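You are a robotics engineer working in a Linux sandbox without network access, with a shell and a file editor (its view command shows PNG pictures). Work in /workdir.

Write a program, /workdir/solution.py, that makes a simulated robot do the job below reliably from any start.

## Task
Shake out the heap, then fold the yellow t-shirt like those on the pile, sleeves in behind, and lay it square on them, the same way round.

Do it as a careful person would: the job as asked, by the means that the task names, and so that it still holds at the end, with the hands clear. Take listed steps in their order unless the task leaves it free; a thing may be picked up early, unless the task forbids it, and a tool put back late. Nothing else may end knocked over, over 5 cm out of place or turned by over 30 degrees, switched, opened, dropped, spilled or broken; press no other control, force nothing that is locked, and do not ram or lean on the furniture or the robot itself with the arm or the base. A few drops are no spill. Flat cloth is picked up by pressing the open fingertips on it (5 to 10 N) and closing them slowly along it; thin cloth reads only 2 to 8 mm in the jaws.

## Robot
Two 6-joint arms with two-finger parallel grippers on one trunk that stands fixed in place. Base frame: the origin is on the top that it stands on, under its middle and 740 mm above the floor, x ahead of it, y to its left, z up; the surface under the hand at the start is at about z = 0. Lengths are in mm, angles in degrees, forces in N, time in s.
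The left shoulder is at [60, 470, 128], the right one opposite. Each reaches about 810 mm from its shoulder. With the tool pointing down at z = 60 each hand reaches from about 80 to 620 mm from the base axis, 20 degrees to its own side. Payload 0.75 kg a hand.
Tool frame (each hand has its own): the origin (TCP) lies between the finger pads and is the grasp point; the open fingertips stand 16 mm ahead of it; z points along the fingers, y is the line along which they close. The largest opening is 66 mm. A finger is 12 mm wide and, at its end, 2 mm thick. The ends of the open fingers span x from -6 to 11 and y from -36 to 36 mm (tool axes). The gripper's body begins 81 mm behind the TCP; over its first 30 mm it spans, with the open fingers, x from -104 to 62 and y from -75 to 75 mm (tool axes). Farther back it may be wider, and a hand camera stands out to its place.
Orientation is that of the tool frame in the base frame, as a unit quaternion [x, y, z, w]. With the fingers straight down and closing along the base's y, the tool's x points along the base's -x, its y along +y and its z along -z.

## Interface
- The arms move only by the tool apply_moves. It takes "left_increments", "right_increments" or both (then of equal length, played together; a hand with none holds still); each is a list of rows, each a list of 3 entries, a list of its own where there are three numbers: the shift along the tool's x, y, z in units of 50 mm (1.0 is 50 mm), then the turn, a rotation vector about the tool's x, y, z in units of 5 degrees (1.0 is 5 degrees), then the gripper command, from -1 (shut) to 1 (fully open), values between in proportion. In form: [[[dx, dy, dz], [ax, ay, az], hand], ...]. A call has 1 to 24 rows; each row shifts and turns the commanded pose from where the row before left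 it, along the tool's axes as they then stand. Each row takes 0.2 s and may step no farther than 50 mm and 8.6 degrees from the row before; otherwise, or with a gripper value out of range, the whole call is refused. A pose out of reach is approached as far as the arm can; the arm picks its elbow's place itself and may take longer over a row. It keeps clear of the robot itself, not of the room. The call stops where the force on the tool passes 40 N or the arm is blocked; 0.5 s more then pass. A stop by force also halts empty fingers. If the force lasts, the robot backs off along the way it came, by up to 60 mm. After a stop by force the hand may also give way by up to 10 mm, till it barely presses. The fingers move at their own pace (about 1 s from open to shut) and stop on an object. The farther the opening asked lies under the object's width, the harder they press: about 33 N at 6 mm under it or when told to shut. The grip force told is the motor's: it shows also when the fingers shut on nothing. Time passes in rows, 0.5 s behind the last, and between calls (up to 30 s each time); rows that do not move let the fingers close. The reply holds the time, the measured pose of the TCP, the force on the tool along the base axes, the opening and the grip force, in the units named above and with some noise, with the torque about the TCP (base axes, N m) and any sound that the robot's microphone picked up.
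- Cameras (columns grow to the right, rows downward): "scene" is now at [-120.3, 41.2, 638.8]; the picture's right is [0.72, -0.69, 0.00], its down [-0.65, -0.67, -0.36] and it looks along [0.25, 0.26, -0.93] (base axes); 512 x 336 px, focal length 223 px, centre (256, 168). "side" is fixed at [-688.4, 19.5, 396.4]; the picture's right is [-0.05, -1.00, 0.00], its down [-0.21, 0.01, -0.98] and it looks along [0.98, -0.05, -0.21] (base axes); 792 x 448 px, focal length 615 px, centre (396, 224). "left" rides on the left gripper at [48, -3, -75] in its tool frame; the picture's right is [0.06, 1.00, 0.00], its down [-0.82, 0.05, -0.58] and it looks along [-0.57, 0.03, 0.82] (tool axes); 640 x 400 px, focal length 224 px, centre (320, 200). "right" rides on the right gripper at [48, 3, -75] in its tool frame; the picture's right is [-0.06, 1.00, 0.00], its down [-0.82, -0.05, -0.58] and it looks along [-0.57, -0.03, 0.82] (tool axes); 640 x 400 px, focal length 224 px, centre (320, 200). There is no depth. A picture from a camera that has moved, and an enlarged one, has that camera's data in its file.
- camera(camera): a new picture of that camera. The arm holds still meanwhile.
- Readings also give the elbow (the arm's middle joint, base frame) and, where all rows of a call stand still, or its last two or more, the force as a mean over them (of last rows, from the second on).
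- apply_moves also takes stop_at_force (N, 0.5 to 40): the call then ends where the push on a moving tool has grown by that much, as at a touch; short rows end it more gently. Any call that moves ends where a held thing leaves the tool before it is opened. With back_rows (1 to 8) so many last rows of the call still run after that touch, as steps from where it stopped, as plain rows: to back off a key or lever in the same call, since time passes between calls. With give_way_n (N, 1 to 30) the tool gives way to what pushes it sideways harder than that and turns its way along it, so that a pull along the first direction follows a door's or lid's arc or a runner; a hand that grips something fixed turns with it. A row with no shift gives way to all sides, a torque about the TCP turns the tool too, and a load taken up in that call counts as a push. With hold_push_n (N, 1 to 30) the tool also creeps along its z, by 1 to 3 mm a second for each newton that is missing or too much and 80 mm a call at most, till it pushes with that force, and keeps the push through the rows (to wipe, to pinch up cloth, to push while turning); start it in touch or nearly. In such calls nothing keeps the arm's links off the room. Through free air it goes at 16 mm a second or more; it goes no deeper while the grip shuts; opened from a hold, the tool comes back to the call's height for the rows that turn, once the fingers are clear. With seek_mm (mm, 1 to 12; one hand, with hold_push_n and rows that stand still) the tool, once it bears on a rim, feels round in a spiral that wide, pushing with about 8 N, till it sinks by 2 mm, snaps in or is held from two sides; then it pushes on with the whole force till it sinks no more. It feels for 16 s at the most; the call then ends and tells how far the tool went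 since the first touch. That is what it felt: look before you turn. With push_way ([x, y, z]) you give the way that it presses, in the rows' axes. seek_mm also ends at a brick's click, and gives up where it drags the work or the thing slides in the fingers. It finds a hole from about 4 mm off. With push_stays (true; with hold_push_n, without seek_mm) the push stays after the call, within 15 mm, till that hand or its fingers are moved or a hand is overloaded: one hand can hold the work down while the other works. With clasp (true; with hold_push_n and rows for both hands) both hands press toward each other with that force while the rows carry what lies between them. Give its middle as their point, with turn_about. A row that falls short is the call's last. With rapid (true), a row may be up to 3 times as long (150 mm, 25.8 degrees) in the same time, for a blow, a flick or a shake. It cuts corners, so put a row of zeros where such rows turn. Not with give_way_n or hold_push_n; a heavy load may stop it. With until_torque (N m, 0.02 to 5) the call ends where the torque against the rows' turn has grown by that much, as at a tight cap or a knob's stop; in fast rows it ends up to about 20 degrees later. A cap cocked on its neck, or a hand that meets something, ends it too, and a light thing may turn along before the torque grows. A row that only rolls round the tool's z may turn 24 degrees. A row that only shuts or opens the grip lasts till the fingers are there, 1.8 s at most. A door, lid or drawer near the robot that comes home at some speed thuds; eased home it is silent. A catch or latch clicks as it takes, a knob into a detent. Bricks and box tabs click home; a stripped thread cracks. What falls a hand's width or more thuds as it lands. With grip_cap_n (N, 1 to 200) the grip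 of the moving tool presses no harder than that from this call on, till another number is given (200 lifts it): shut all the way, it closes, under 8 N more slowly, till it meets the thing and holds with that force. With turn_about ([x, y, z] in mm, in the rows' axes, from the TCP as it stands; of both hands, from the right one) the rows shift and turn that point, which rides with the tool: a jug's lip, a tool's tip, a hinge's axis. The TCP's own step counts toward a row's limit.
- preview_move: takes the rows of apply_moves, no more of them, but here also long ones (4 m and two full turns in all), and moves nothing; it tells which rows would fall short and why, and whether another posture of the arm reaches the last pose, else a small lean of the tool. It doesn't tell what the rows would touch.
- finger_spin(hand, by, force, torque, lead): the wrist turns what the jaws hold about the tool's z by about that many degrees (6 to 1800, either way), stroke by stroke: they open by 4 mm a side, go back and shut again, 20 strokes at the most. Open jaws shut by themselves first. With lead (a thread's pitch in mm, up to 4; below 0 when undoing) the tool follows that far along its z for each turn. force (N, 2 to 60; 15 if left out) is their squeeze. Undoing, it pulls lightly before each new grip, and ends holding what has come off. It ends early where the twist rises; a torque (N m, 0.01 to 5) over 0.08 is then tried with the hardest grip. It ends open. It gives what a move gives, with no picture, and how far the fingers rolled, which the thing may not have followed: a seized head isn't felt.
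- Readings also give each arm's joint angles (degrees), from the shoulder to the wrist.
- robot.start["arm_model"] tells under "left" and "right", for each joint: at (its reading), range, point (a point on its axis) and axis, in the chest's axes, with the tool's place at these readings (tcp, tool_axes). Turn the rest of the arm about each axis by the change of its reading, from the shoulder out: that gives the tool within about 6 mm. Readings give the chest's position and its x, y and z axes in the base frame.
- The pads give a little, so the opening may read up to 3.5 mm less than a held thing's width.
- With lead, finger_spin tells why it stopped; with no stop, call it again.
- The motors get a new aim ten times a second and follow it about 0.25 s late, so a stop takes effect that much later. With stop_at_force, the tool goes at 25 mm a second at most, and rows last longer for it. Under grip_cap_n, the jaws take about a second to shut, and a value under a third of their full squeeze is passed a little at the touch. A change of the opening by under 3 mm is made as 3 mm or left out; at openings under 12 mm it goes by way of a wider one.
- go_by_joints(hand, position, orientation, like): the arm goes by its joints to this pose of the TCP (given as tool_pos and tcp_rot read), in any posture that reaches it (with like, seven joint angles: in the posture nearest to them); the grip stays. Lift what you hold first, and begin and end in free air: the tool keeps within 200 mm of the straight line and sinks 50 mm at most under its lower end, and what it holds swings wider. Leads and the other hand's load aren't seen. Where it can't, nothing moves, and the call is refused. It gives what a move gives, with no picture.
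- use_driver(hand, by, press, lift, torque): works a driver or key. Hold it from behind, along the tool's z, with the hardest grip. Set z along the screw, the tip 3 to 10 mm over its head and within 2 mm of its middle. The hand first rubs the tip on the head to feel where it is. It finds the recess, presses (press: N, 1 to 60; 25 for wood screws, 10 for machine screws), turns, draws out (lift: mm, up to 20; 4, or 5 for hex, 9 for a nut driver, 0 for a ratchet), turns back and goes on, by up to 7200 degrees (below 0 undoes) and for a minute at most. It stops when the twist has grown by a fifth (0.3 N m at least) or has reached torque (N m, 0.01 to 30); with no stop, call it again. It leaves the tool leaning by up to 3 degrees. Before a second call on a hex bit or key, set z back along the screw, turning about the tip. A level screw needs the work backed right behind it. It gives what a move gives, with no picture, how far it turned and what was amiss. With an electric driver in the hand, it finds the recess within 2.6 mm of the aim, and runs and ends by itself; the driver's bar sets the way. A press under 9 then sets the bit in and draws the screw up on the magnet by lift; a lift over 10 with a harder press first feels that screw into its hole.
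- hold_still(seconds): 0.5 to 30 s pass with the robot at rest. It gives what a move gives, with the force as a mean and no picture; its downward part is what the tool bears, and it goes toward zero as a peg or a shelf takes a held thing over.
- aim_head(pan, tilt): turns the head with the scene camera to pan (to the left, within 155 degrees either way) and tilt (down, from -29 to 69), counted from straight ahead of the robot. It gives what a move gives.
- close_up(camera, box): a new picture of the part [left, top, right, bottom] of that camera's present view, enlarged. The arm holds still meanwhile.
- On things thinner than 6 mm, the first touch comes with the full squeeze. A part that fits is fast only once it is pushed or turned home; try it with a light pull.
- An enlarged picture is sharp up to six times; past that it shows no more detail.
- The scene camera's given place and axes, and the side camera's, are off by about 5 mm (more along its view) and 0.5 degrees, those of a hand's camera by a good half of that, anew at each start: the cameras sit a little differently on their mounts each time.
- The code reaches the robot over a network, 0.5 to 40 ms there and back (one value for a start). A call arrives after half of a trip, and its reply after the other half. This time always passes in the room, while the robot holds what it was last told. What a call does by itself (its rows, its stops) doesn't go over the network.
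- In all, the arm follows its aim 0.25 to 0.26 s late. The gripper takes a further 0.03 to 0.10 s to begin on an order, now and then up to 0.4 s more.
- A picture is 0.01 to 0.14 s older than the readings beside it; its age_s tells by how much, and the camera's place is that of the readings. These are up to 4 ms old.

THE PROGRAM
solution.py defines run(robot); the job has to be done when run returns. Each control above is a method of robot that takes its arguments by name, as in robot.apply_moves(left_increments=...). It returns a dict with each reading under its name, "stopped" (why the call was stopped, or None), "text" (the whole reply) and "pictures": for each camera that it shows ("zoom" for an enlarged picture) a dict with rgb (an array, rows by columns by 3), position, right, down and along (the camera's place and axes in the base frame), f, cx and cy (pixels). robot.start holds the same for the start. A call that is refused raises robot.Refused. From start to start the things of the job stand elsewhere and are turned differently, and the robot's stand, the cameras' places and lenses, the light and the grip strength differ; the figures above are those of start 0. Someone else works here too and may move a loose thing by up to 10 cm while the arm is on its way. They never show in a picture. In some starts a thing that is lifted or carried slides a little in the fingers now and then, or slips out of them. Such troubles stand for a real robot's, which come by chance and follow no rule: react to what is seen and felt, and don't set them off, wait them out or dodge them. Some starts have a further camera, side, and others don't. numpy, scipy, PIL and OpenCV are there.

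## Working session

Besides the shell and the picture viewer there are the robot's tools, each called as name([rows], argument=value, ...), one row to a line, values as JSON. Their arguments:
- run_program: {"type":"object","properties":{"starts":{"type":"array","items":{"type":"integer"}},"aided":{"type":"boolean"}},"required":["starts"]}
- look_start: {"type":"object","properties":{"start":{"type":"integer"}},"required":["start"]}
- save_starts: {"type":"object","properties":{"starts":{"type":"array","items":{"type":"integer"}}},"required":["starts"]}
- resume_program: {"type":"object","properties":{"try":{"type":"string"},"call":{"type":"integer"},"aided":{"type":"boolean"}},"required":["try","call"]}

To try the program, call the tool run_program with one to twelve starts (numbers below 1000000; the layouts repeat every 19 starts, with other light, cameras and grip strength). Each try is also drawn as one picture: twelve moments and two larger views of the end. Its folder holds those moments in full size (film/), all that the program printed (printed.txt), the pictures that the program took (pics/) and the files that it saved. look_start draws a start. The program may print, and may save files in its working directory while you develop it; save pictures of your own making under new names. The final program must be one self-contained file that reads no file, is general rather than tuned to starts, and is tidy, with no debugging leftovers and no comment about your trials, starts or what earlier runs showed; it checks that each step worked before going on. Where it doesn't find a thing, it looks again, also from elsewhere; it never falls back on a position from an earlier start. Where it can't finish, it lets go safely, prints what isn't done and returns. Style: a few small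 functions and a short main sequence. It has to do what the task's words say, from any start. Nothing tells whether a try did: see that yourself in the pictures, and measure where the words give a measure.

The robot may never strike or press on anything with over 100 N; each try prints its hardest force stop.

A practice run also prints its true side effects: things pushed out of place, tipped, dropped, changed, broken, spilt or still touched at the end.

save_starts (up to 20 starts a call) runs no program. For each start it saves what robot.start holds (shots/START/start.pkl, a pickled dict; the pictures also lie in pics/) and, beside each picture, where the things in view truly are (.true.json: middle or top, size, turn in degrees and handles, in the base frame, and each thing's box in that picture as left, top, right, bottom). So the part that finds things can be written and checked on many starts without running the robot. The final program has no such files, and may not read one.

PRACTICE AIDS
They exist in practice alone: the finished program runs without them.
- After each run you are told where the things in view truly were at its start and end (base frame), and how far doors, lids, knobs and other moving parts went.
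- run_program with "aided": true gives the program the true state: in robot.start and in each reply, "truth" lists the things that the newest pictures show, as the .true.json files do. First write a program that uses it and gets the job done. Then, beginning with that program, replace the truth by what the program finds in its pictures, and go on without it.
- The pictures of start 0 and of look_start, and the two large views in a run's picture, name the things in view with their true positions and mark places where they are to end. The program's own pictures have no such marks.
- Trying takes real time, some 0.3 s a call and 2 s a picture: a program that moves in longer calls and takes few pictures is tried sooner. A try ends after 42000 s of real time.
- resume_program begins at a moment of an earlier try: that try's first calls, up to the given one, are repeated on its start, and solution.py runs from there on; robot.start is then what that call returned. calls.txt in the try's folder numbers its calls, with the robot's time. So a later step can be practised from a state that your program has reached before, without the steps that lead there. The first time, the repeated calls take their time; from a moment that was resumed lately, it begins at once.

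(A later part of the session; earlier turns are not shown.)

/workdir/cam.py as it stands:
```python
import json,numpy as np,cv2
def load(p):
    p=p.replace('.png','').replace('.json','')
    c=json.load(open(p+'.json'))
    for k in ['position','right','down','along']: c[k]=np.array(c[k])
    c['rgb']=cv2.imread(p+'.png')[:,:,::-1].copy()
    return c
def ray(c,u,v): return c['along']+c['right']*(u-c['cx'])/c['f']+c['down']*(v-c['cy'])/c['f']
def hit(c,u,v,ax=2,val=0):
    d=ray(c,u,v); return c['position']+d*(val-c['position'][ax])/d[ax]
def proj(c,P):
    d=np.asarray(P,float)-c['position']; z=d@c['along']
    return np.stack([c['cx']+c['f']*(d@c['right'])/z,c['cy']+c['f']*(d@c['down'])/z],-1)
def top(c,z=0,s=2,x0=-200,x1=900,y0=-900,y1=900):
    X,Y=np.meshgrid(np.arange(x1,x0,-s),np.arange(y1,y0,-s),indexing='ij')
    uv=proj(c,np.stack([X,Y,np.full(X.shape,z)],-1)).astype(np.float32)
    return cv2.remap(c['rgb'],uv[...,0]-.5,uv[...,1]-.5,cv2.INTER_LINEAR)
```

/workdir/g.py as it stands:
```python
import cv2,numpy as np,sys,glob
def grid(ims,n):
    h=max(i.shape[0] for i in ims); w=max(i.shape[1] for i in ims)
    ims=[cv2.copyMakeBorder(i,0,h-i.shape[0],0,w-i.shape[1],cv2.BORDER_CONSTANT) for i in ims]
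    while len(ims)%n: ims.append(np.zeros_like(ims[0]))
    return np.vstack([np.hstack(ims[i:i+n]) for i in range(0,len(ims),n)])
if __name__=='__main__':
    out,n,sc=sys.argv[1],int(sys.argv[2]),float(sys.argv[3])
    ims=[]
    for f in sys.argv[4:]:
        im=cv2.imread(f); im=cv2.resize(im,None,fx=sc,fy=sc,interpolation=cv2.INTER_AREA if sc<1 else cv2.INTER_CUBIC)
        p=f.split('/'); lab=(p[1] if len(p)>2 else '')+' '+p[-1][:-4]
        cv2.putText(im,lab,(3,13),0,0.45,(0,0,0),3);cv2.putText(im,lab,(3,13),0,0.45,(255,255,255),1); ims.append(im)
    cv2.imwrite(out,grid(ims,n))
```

run_program(starts=[352,353,354,355,356,357,358,359,360,361,362,366])

```text
start 352: the program ran to its end; ended at 278 s after 213 calls; force stops 0; side effects: none; picture: runs/058_start352/film.png
truly, at the start (base frame, mm): yellow t-shirt middle [121.0, 148.0, 36.0], its own corners (two of the hem, then the upper outer ends) [[194.0, 144.0, 3.0], [109.0, 127.0, 20.0], [105.0, 249.0, 1.0], [175.0, 71.0, 1.0]], the middle of its top edge [29.0, 196.0, 3.0], 17% lying open; folded yellow t-shirt middle [191.0, -227.0, 31.0], turned -89.0 degrees; folded yellow t-shirt middle [199.0, -222.0, 10.0], turned -91.0 degrees
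truly, at the end (base frame, mm): yellow t-shirt middle [184.0, -228.0, 52.0], its own corners (two of the hem, then the upper outer ends) [[292.0, -174.0, 49.0], [297.0, -288.0, 47.0], [238.0, -180.0, 55.0], [225.0, -291.0, 51.0]], the middle of its top edge [311.0, -221.0, 43.0], 29% lying open; folded yellow t-shirt middle [234.0, -224.0, 10.0], turned -89.0 degrees; folded yellow t-shirt middle [194.0, -221.0, 31.0], turned -86.0 degrees
This attempt failed: the collar is not in the middle of the far edge.
The shirt lies folded on the pile.

start 353: the program ran to its end; ended at 1670 s after 1105 calls; force stops 2, the hardest at 50 N; side effects: none; picture: runs/058_start353/film.png
truly, at the start (base frame, mm): yellow t-shirt middle [71.0, 198.0, 36.0], its own corners (two of the hem, then the upper outer ends) [[144.0, 194.0, 3.0], [59.0, 177.0, 20.0], [55.0, 299.0, 1.0], [125.0, 121.0, 1.0]], the middle of its top edge [-21.0, 246.0, 3.0], 17% lying open
truly, at the end (base frame, mm): yellow t-shirt middle [360.0, 128.0, 5.0], its own corners (two of the hem, then the upper outer ends) [[97.0, 293.0, 8.0], [112.0, -48.0, 15.0], [471.0, -50.0, 1.0], [441.0, 319.0, 1.0]], the middle of its top edge [574.0, 122.0, 3.0], 90% lying open; folded yellow t-shirt middle [66.0, -186.0, 10.0], turned -78.0 degrees; folded yellow t-shirt middle [27.0, -193.0, 31.0], turned -86.0 degrees
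truly, parts that move: brown card box right side turns from 90 (shut) to 0 (open) degrees: 0 at the start, 0 to 0 on the way, 0 at the end; brown card box right front ear turns from 90 (shut) to 0 (open) degrees: -0 at the start, -0 to -0 on the way, -0 at the end; brown card box front wall turns from 90 (shut) to 0 (open) degrees: -0 at the start, -0 to -0 on the way, -0 at the end; brown card box wall top turns from 90 (shut) to 0 (open) degrees: -0 at the start, -0 to -0 on the way, -0 at the end; brown card box inner wall turns from 90 (shut) to 0 (open) degrees: 0 at the start, 0 to 0 on the way, 0 at the end
This attempt failed: the shirt stands out beyond the pile's edges.
This attempt failed: the collar is not in the middle of the far edge.
This attempt failed: the shirt is not smooth.
This attempt failed: the collar sticks out.
This attempt failed: the collar sticks out.
Not done, it is not neatly folded on the pile: the shirt slipped out of the fingers.

start 354: the program ran to its end; ended at 355 s after 258 calls; force stops 0; side effects: none; picture: runs/058_start354/film.png
truly, at the start (base frame, mm): yellow t-shirt middle [121.0, 148.0, 36.0], its own corners (two of the hem, then the upper outer ends) [[194.0, 144.0, 3.0], [109.0, 127.0, 20.0], [105.0, 249.0, 1.0], [175.0, 71.0, 1.0]], the middle of its top edge [29.0, 196.0, 3.0], 17% lying open; folded yellow t-shirt middle [99.0, -213.0, 31.0], turned -74.0 degrees; folded yellow t-shirt middle [109.0, -200.0, 10.0], turned -76.0 degrees
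truly, at the end (base frame, mm): yellow t-shirt middle [86.0, -225.0, 52.0], its own corners (two of the hem, then the upper outer ends) [[170.0, -136.0, 49.0], [213.0, -242.0, 47.0], [120.0, -165.0, 55.0], [144.0, -266.0, 51.0]], the middle of its top edge [212.0, -196.0, 43.0], 29% lying open; folded yellow t-shirt middle [99.0, -213.0, 31.0], turned -74.0 degrees; folded yellow t-shirt middle [109.0, -200.0, 10.0], turned -76.0 degrees
truly, parts that move: brown card box right side turns from 90 (shut) to 0 (open) degrees: 0 at the start, 0 to 0 on the way, 0 at the end; brown card box right front ear turns from 90 (shut) to 0 (open) degrees: -0 at the start, -0 to -0 on the way, -0 at the end; brown card box left side turns from 90 (shut) to 0 (open) degrees: 0 at the start, 0 to 0 on the way, 0 at the end; brown card box front wall turns from 90 (shut) to 0 (open) degrees: -0 at the start, -0 to -0 on the way, -0 at the end; brown card box wall top turns from 90 (shut) to 0 (open) degrees: -0 at the start, -0 to -0 on the way, -0 at the end; brown card box inner wall turns from 90 (shut) to 0 (open) degrees: 0 at the start, 0 to 0 on the way, 0 at the end; brown card box left front ear turns from 90 (shut) to 0 (open) degrees: -0 at the start, -0 to -0 on the way, -0 at the end
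This attempt failed: the shirt is larger than those on the pile.
The shirt lies folded on the pile.

start 355: the program ran to its end; ended at 202 s after 144 calls; force stops 0; side effects: none; picture: runs/058_start355/film.png
truly, at the start (base frame, mm): yellow t-shirt middle [121.0, 148.0, 36.0], its own corners (two of the hem, then the upper outer ends) [[194.0, 144.0, 3.0], [109.0, 127.0, 20.0], [105.0, 249.0, 1.0], [175.0, 71.0, 1.0]], the middle of its top edge [29.0, 196.0, 3.0], 17% lying open; folded yellow t-shirt middle [78.0, -207.0, 31.0], turned -92.0 degrees
truly, at the end (base frame, mm): yellow t-shirt middle [68.0, -198.0, 53.0], its own corners (two of the hem, then the upper outer ends) [[189.0, -164.0, 45.0], [174.0, -272.0, 50.0], [111.0, -137.0, 55.0], [113.0, -252.0, 55.0]], the middle of its top edge [192.0, -202.0, 45.0], 28% lying open; folded yellow t-shirt middle [78.0, -207.0, 31.0], turned -92.0 degrees; folded yellow t-shirt middle [86.0, -205.0, 10.0], turned -94.0 degrees
truly, parts that move: brown card box right side turns from 90 (shut) to 0 (open) degrees: 0 at the start, 0 to 0 on the way, 0 at the end; brown card box right front ear turns from 90 (shut) to 0 (open) degrees: -0 at the start, -0 to -0 on the way, -0 at the end; brown card box left side turns from 90 (shut) to 0 (open) degrees: 0 at the start, 0 to 0 on the way, 0 at the end; brown card box front wall turns from 90 (shut) to 0 (open) degrees: -0 at the start, -0 to -0 on the way, -0 at the end; brown card box wall top turns from 90 (shut) to 0 (open) degrees: -0 at the start, -0 to -0 on the way, -0 at the end; brown card box inner wall turns from 90 (shut) to 0 (open) degrees: 0 at the start, 0 to 0 on the way, 0 at the end
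The shirt lies folded on the pile.

start 356: the program ran to its end; ended at 149 s after 115 calls; force stops 0; side effects: none; picture: runs/058_start356/film.png
truly, at the start (base frame, mm): yellow t-shirt middle [121.0, 148.0, 36.0], its own corners (two of the hem, then the upper outer ends) [[194.0, 144.0, 3.0], [109.0, 127.0, 20.0], [105.0, 249.0, 1.0], [175.0, 71.0, 1.0]], the middle of its top edge [29.0, 196.0, 3.0], 17% lying open; folded yellow t-shirt middle [208.0, -207.0, 31.0], turned -90.0 degrees; folded yellow t-shirt middle [217.0, -204.0, 10.0], turned -92.0 degrees
truly, at the end (base frame, mm): yellow t-shirt middle [189.0, -205.0, 53.0], its own corners (two of the hem, then the upper outer ends) [[301.0, -139.0, 46.0], [297.0, -256.0, 49.0], [244.0, -157.0, 54.0], [235.0, -252.0, 51.0]], the middle of its top edge [317.0, -201.0, 44.0], 28% lying open; folded yellow t-shirt middle [208.0, -207.0, 31.0], turned -90.0 degrees; folded yellow t-shirt middle [217.0, -204.0, 10.0], turned -92.0 degrees
The shirt lies folded on the pile.

start 357: the program ran to its end; ended at 127 s after 99 calls; force stops 0; side effects: none; picture: runs/058_start357/film.png
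truly, at the start (base frame, mm): yellow t-shirt middle [121.0, 148.0, 36.0], its own corners (two of the hem, then the upper outer ends) [[194.0, 144.0, 3.0], [109.0, 127.0, 20.0], [105.0, 249.0, 1.0], [175.0, 71.0, 1.0]], the middle of its top edge [29.0, 196.0, 3.0], 17% lying open; folded yellow t-shirt middle [201.0, -215.0, 31.0], turned -91.0 degrees; folded yellow t-shirt middle [210.0, -213.0, 10.0], turned -94.0 degrees
truly, at the end (base frame, mm): yellow t-shirt middle [189.0, -218.0, 53.0], its own corners (two of the hem, then the upper outer ends) [[306.0, -165.0, 51.0], [313.0, -285.0, 47.0], [227.0, -157.0, 56.0], [227.0, -276.0, 51.0]], the middle of its top edge [313.0, -213.0, 46.0], 27% lying open; folded yellow t-shirt middle [201.0, -215.0, 31.0], turned -91.0 degrees; folded yellow t-shirt middle [210.0, -213.0, 10.0], turned -94.0 degrees
The shirt lies folded on the pile.

start 358: the program ran to its end; ended at 409 s after 296 calls; force stops 0; side effects: none; picture: runs/058_start358/film.png
truly, at the start (base frame, mm): yellow t-shirt middle [121.0, 148.0, 36.0], its own corners (two of the hem, then the upper outer ends) [[194.0, 144.0, 3.0], [109.0, 127.0, 20.0], [105.0, 249.0, 1.0], [175.0, 71.0, 1.0]], the middle of its top edge [29.0, 196.0, 3.0], 17% lying open; folded yellow t-shirt middle [135.0, -215.0, 31.0], turned -97.0 degrees; folded yellow t-shirt middle [144.0, -218.0, 10.0], turned -99.0 degrees
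truly, at the end (base frame, mm): yellow t-shirt middle [130.0, -210.0, 56.0], its own corners (two of the hem, then the upper outer ends) [[232.0, -193.0, 48.0], [234.0, -242.0, 46.0], [183.0, -187.0, 61.0], [178.0, -257.0, 51.0]], the middle of its top edge [266.0, -214.0, 40.0], 27% lying open; folded yellow t-shirt middle [135.0, -216.0, 31.0], turned -97.0 degrees; folded yellow t-shirt middle [144.0, -218.0, 10.0], turned -99.0 degrees
This attempt failed: the shirt slipped out of the fingers.
This attempt failed: the shirt slipped out of the fingers.
This attempt failed: the shirt stands out beyond the pile's edges.
The shirt lies folded on the pile.

start 359: the program ran to its end; ended at 438 s after 306 calls; force stops 0; side effects: class tee is still touched; picture: runs/058_start359/film.png
truly, at the start (base frame, mm): yellow t-shirt middle [129.0, 112.0, 36.0], its own corners (two of the hem, then the upper outer ends) [[56.0, 116.0, 3.0], [141.0, 133.0, 20.0], [145.0, 11.0, 1.0], [75.0, 189.0, 1.0]], the middle of its top edge [221.0, 64.0, 3.0], 17% lying open; folded yellow t-shirt middle [188.0, -246.0, 31.0], turned -62.0 degrees; folded yellow t-shirt middle [188.0, -244.0, 10.0], turned -62.0 degrees
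truly, at the end (base frame, mm): yellow t-shirt middle [154.0, -251.0, 54.0], its own corners (two of the hem, then the upper outer ends) [[241.0, -176.0, 50.0], [273.0, -248.0, 46.0], [173.0, -196.0, 56.0], [207.0, -272.0, 49.0]], the middle of its top edge [273.0, -204.0, 43.0], 28% lying open; folded yellow t-shirt middle [174.0, -245.0, 31.0], turned -61.0 degrees; folded yellow t-shirt middle [188.0, -244.0, 10.0], turned -62.0 degrees
truly, parts that move: brown card box right front ear turns from 90 (shut) to 0 (open) degrees: -0 at the start, -0 to -0 on the way, -0 at the end; brown card box front wall turns from 90 (shut) to 0 (open) degrees: -0 at the start, -0 to -0 on the way, -0 at the end; brown card box wall top turns from 90 (shut) to 0 (open) degrees: -0 at the start, -0 to -0 on the way, -0 at the end; brown card box inner wall turns from 90 (shut) to 0 (open) degrees: 0 at the start, 0 to 0 on the way, 0 at the end; brown card box left front ear turns from 90 (shut) to 0 (open) degrees: -0 at the start, -0 to -0 on the way, -0 at the end
This attempt failed: the collar sticks out.
The shirt lies folded on the pile.

start 360: the program ran to its end; ended at 145 s after 111 calls; force stops 0; side effects: none; picture: runs/058_start360/film.png
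truly, at the start (base frame, mm): yellow t-shirt middle [121.0, 148.0, 36.0], its own corners (two of the hem, then the upper outer ends) [[194.0, 144.0, 3.0], [109.0, 127.0, 20.0], [105.0, 249.0, 1.0], [175.0, 71.0, 1.0]], the middle of its top edge [29.0, 196.0, 3.0], 17% lying open; folded yellow t-shirt middle [248.0, -218.0, 31.0], turned -100.0 degrees; folded yellow t-shirt middle [258.0, -222.0, 10.0], turned -103.0 degrees
truly, at the end (base frame, mm): yellow t-shirt middle [237.0, -220.0, 53.0], its own corners (two of the hem, then the upper outer ends) [[365.0, -159.0, 43.0], [332.0, -291.0, 55.0], [289.0, -193.0, 56.0], [265.0, -281.0, 59.0]], the middle of its top edge [364.0, -236.0, 42.0], 29% lying open; folded yellow t-shirt middle [248.0, -218.0, 31.0], turned -100.0 degrees; folded yellow t-shirt middle [258.0, -222.0, 10.0], turned -103.0 degrees
truly, parts that move: brown card box right side turns from 90 (shut) to 0 (open) degrees: 0 at the start, 0 to 0 on the way, 0 at the end; brown card box right front ear turns from 90 (shut) to 0 (open) degrees: -0 at the start, -0 to -0 on the way, -0 at the end; brown card box left side turns from 90 (shut) to 0 (open) degrees: 0 at the start, 0 to 0 on the way, 0 at the end; brown card box front wall turns from 90 (shut) to 0 (open) degrees: -0 at the start, -0 to -0 on the way, -0 at the end; brown card box wall top turns from 90 (shut) to 0 (open) degrees: -0 at the start, -0 to -0 on the way, -0 at the end; brown card box inner wall turns from 90 (shut) to 0 (open) degrees: 0 at the start, 0 to 0 on the way, 0 at the end; brown card box left front ear turns from 90 (shut) to 0 (open) degrees: -0 at the start, -0 to -0 on the way, -0 at the end
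The shirt lies folded on the pile.

start 361: the program ran to its end; ended at 197 s after 140 calls; force stops 0; side effects: none; picture: runs/058_start361/film.png
truly, at the start (base frame, mm): yellow t-shirt middle [129.0, 162.0, 36.0], its own corners (two of the hem, then the upper outer ends) [[56.0, 166.0, 3.0], [141.0, 183.0, 20.0], [145.0, 61.0, 1.0], [75.0, 239.0, 1.0]], the middle of its top edge [221.0, 114.0, 3.0], 17% lying open; folded yellow t-shirt middle [76.0, -247.0, 31.0], turned -95.0 degrees; folded yellow t-shirt middle [85.0, -249.0, 10.0], turned -97.0 degrees
truly, at the end (base frame, mm): yellow t-shirt middle [71.0, -250.0, 53.0], its own corners (two of the hem, then the upper outer ends) [[190.0, -215.0, 44.0], [183.0, -313.0, 49.0], [119.0, -207.0, 55.0], [110.0, -310.0, 51.0]], the middle of its top edge [195.0, -249.0, 41.0], 27% lying open; folded yellow t-shirt middle [76.0, -247.0, 31.0], turned -95.0 degrees; folded yellow t-shirt middle [85.0, -249.0, 10.0], turned -97.0 degrees
The shirt lies folded on the pile.

start 362: the program ran to its end; ended at 1408 s after 963 calls; force stops 1, the hardest at 42 N; side effects: none; picture: runs/058_start362/film.png
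truly, at the start (base frame, mm): yellow t-shirt middle [79.0, 212.0, 36.0], its own corners (two of the hem, then the upper outer ends) [[6.0, 216.0, 3.0], [91.0, 233.0, 20.0], [95.0, 111.0, 1.0], [25.0, 289.0, 1.0]], the middle of its top edge [171.0, 164.0, 3.0], 17% lying open; folded yellow t-shirt middle [97.0, -203.0, 31.0], turned -73.0 degrees; folded yellow t-shirt middle [106.0, -190.0, 10.0], turned -76.0 degrees
truly, at the end (base frame, mm): yellow t-shirt middle [64.0, -204.0, 52.0], its own corners (two of the hem, then the upper outer ends) [[153.0, -122.0, 54.0], [176.0, -239.0, 51.0], [117.0, -166.0, 52.0], [129.0, -211.0, 47.0]], the middle of its top edge [188.0, -187.0, 43.0], 30% lying open; folded yellow t-shirt middle [111.0, -189.0, 10.0], turned -75.0 degrees; folded yellow t-shirt middle [82.0, -196.0, 31.0], turned -83.0 degrees
This attempt failed: the collar is not in the middle of the far edge.
This attempt failed: the collar does not show.
This attempt failed: the shirt slipped out of the fingers.
This attempt failed: the collar is not in the middle of the far edge.
This attempt failed: the collar does not show.
This attempt failed: the collar does not show.
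This attempt failed: stopped in row 7 (right hand): the force on the tool passed its limit at 42 N (the readings are from after the stop) (hand on the other arm); the commanded pose is now the measured one.
The shirt lies folded on the pile.

start 366: the program ran to its end; ended at 147 s after 114 calls; force stops 0; side effects: none; picture: runs/058_start366/film.png
truly, at the start (base frame, mm): yellow t-shirt middle [129.0, 162.0, 36.0], its own corners (two of the hem, then the upper outer ends) [[56.0, 166.0, 3.0], [141.0, 183.0, 20.0], [145.0, 61.0, 1.0], [75.0, 239.0, 1.0]], the middle of its top edge [221.0, 114.0, 3.0], 17% lying open; folded yellow t-shirt middle [178.0, -237.0, 31.0], turned -83.0 degrees; folded yellow t-shirt middle [190.0, -228.0, 10.0], turned -86.0 degrees
truly, at the end (base frame, mm): yellow t-shirt middle [181.0, -238.0, 53.0], its own corners (two of the hem, then the upper outer ends) [[286.0, -150.0, 49.0], [282.0, -303.0, 47.0], [243.0, -187.0, 52.0], [227.0, -255.0, 46.0]], the middle of its top edge [309.0, -214.0, 32.0], 30% lying open; folded yellow t-shirt middle [178.0, -237.0, 31.0], turned -83.0 degrees; folded yellow t-shirt middle [190.0, -228.0, 10.0], turned -86.0 degrees
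The shirt lies folded on the pile.
```

```bash
cd /workdir && cat > t058.py <<'E'
T={352:((191,-227),-89,(194,-221),-86,(234,-224),-89,(184,-228),(292,-174),(297,-288),(311,-221)),
353:((56,-199),-75,(27,-193),-86,(66,-186),-78,(360,128),(97,293),(112,-48),(574,122)),
354:((99,-213),-74,(99,-213),-74,(109,-200),-76,(86,-225),(170,-136),(213,-242),(212,-196)),
355:((78,-207),-92,(78,-207),-92,(86,-205),-94,(68,-198),(189,-164),(174,-272),(192,-202)),
356:((208,-207),-90,(208,-207),-90,(217,-204),-92,(189,-205),(301,-139),(297,-256),(317,-201)),
357:((201,-215),-91,(201,-215),-91,(210,-213),-94,(189,-218),(306,-165),(313,-285),(313,-213)),
358:((135,-215),-97,(135,-216),-97,(144,-218),-99,(130,-210),(232,-193),(234,-242),(266,-214)),
359:((188,-246),-62,(174,-245),-61,(188,-244),-62,(154,-251),(241,-176),(273,-248),(273,-204)),
360:((248,-218),-100,(248,-218),-100,(258,-222),-103,(237,-220),(365,-159),(332,-291),(364,-236)),
361:((76,-247),-95,(76,-247),-95,(85,-249),-97,(71,-250),(190,-215),(183,-313),(195,-249)),
362:((97,-203),-73,(82,-196),-83,(111,-189),-75,(64,-204),(153,-122),(176,-239),(188,-187)),
366:((178,-237),-83,(178,-237),-83,(190,-228),-86,(181,-238),(286,-150),(282,-303),(309,-214))}
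E
python3 jt.py 058; cmp final.py solution.py && echo same
```

```text
352 off [-6. -7.] -1 top moved [3. 6.] 3.0 low [40. -6.] ctr [-10.  -6.] neck [-5. -8.] hem [101.  40.] [ 98. -74.]
353 off [ 0. 18.] -0 top moved [-29.   8.] -11.0 low [39.  4.] ctr [355. 297.] neck [446. 276.] hem [104. 480.] [ 95. 139.]
354 off [-3.  5.] -1 top moved [0. 0.] 0.0 low [13. 10.] ctr [-16.  -8.] neck [ -9. -15.] hem [89. 54.] [102. -59.]
355 off [-9. -7.] 0 top moved [0. 0.] 0.0 low [8. 2.] ctr [-10.   9.] neck [-8.  9.] hem [109.  47.] [ 98. -62.]
356 off [6. 2.] 0 top moved [0. 0.] 0.0 low [9. 3.] ctr [-19.   2.] neck [-13.   6.] hem [93. 68.] [ 89. -49.]
357 off [-11.  -0.] 0 top moved [0. 0.] 0.0 low [9. 2.] ctr [-12.  -3.] neck [-10.   4.] hem [104.  52.] [113. -68.]
358 off [-11.   7.] -2 top moved [ 0. -1.] 0.0 low [ 9. -1.] ctr [-6.  5.] neck [ 8. 18.] hem [93. 35.] [101. -14.]
359 off [-9. -3.] -0 top moved [-12.   8.] 1.0 low [13. -6.] ctr [-20.   4.] neck [-16. -12.] hem [92. 28.] [ 85. -51.]
360 off [ 3. -5.] 0 top moved [0. 0.] 0.0 low [11. -2.] ctr [-10.  -4.] neck [-5.  2.] hem [105.  78.] [ 95. -57.]
361 off [-7. -2.] -1 top moved [0. 0.] 0.0 low [ 9. -1.] ctr [-5. -3.] neck [-3.  8.] hem [111.  42.] [112. -56.]
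362 off [-7.  7.] -0 top moved [-14.   9.] -10.0 low [30.  3.] ctr [-19.  -6.] neck [-16.  -4.] hem [79. 65.] [ 88. -54.]
366 off [-0. -0.] 0 top moved [0. 0.] 0.0 low [13.  7.] ctr [ 3. -1.] neck [11.  7.] hem [118.  73.] [ 95. -78.]
same
```

View /workdir/v/a.png

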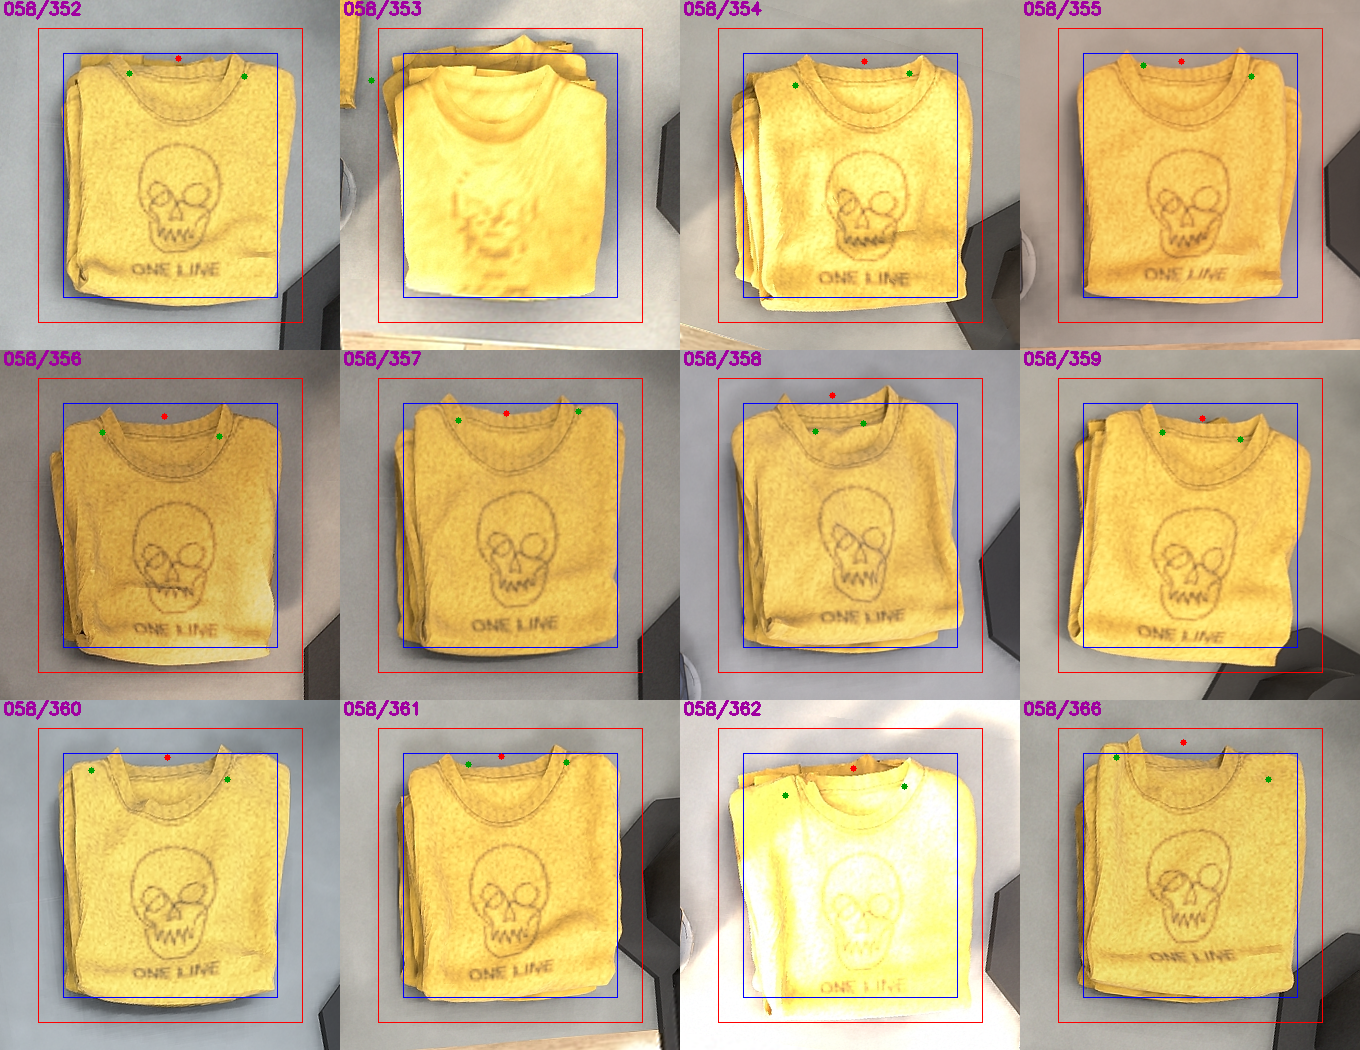

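View /workdir/runs/058_start359/film.png

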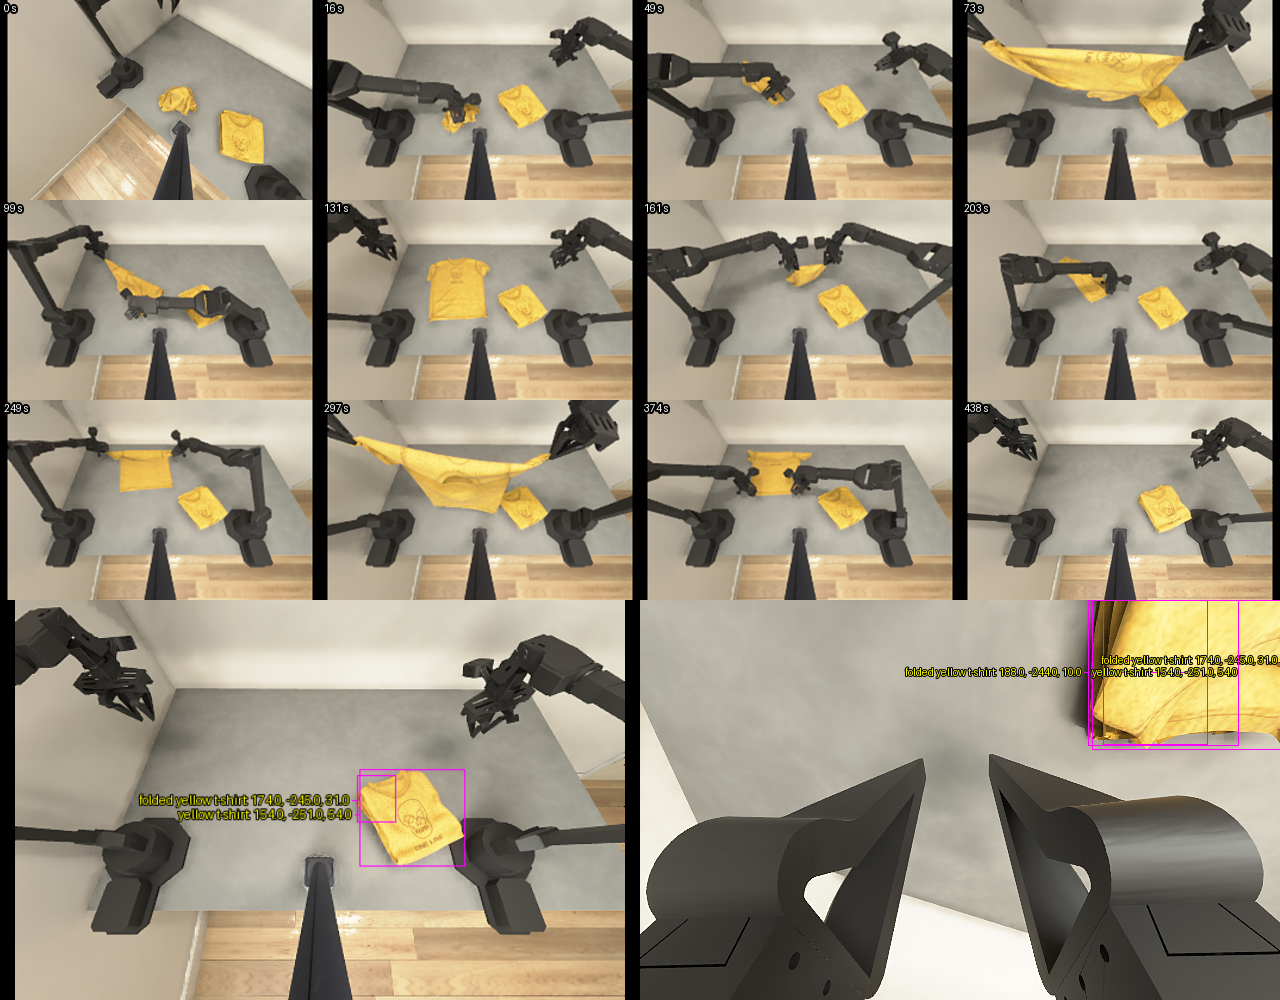

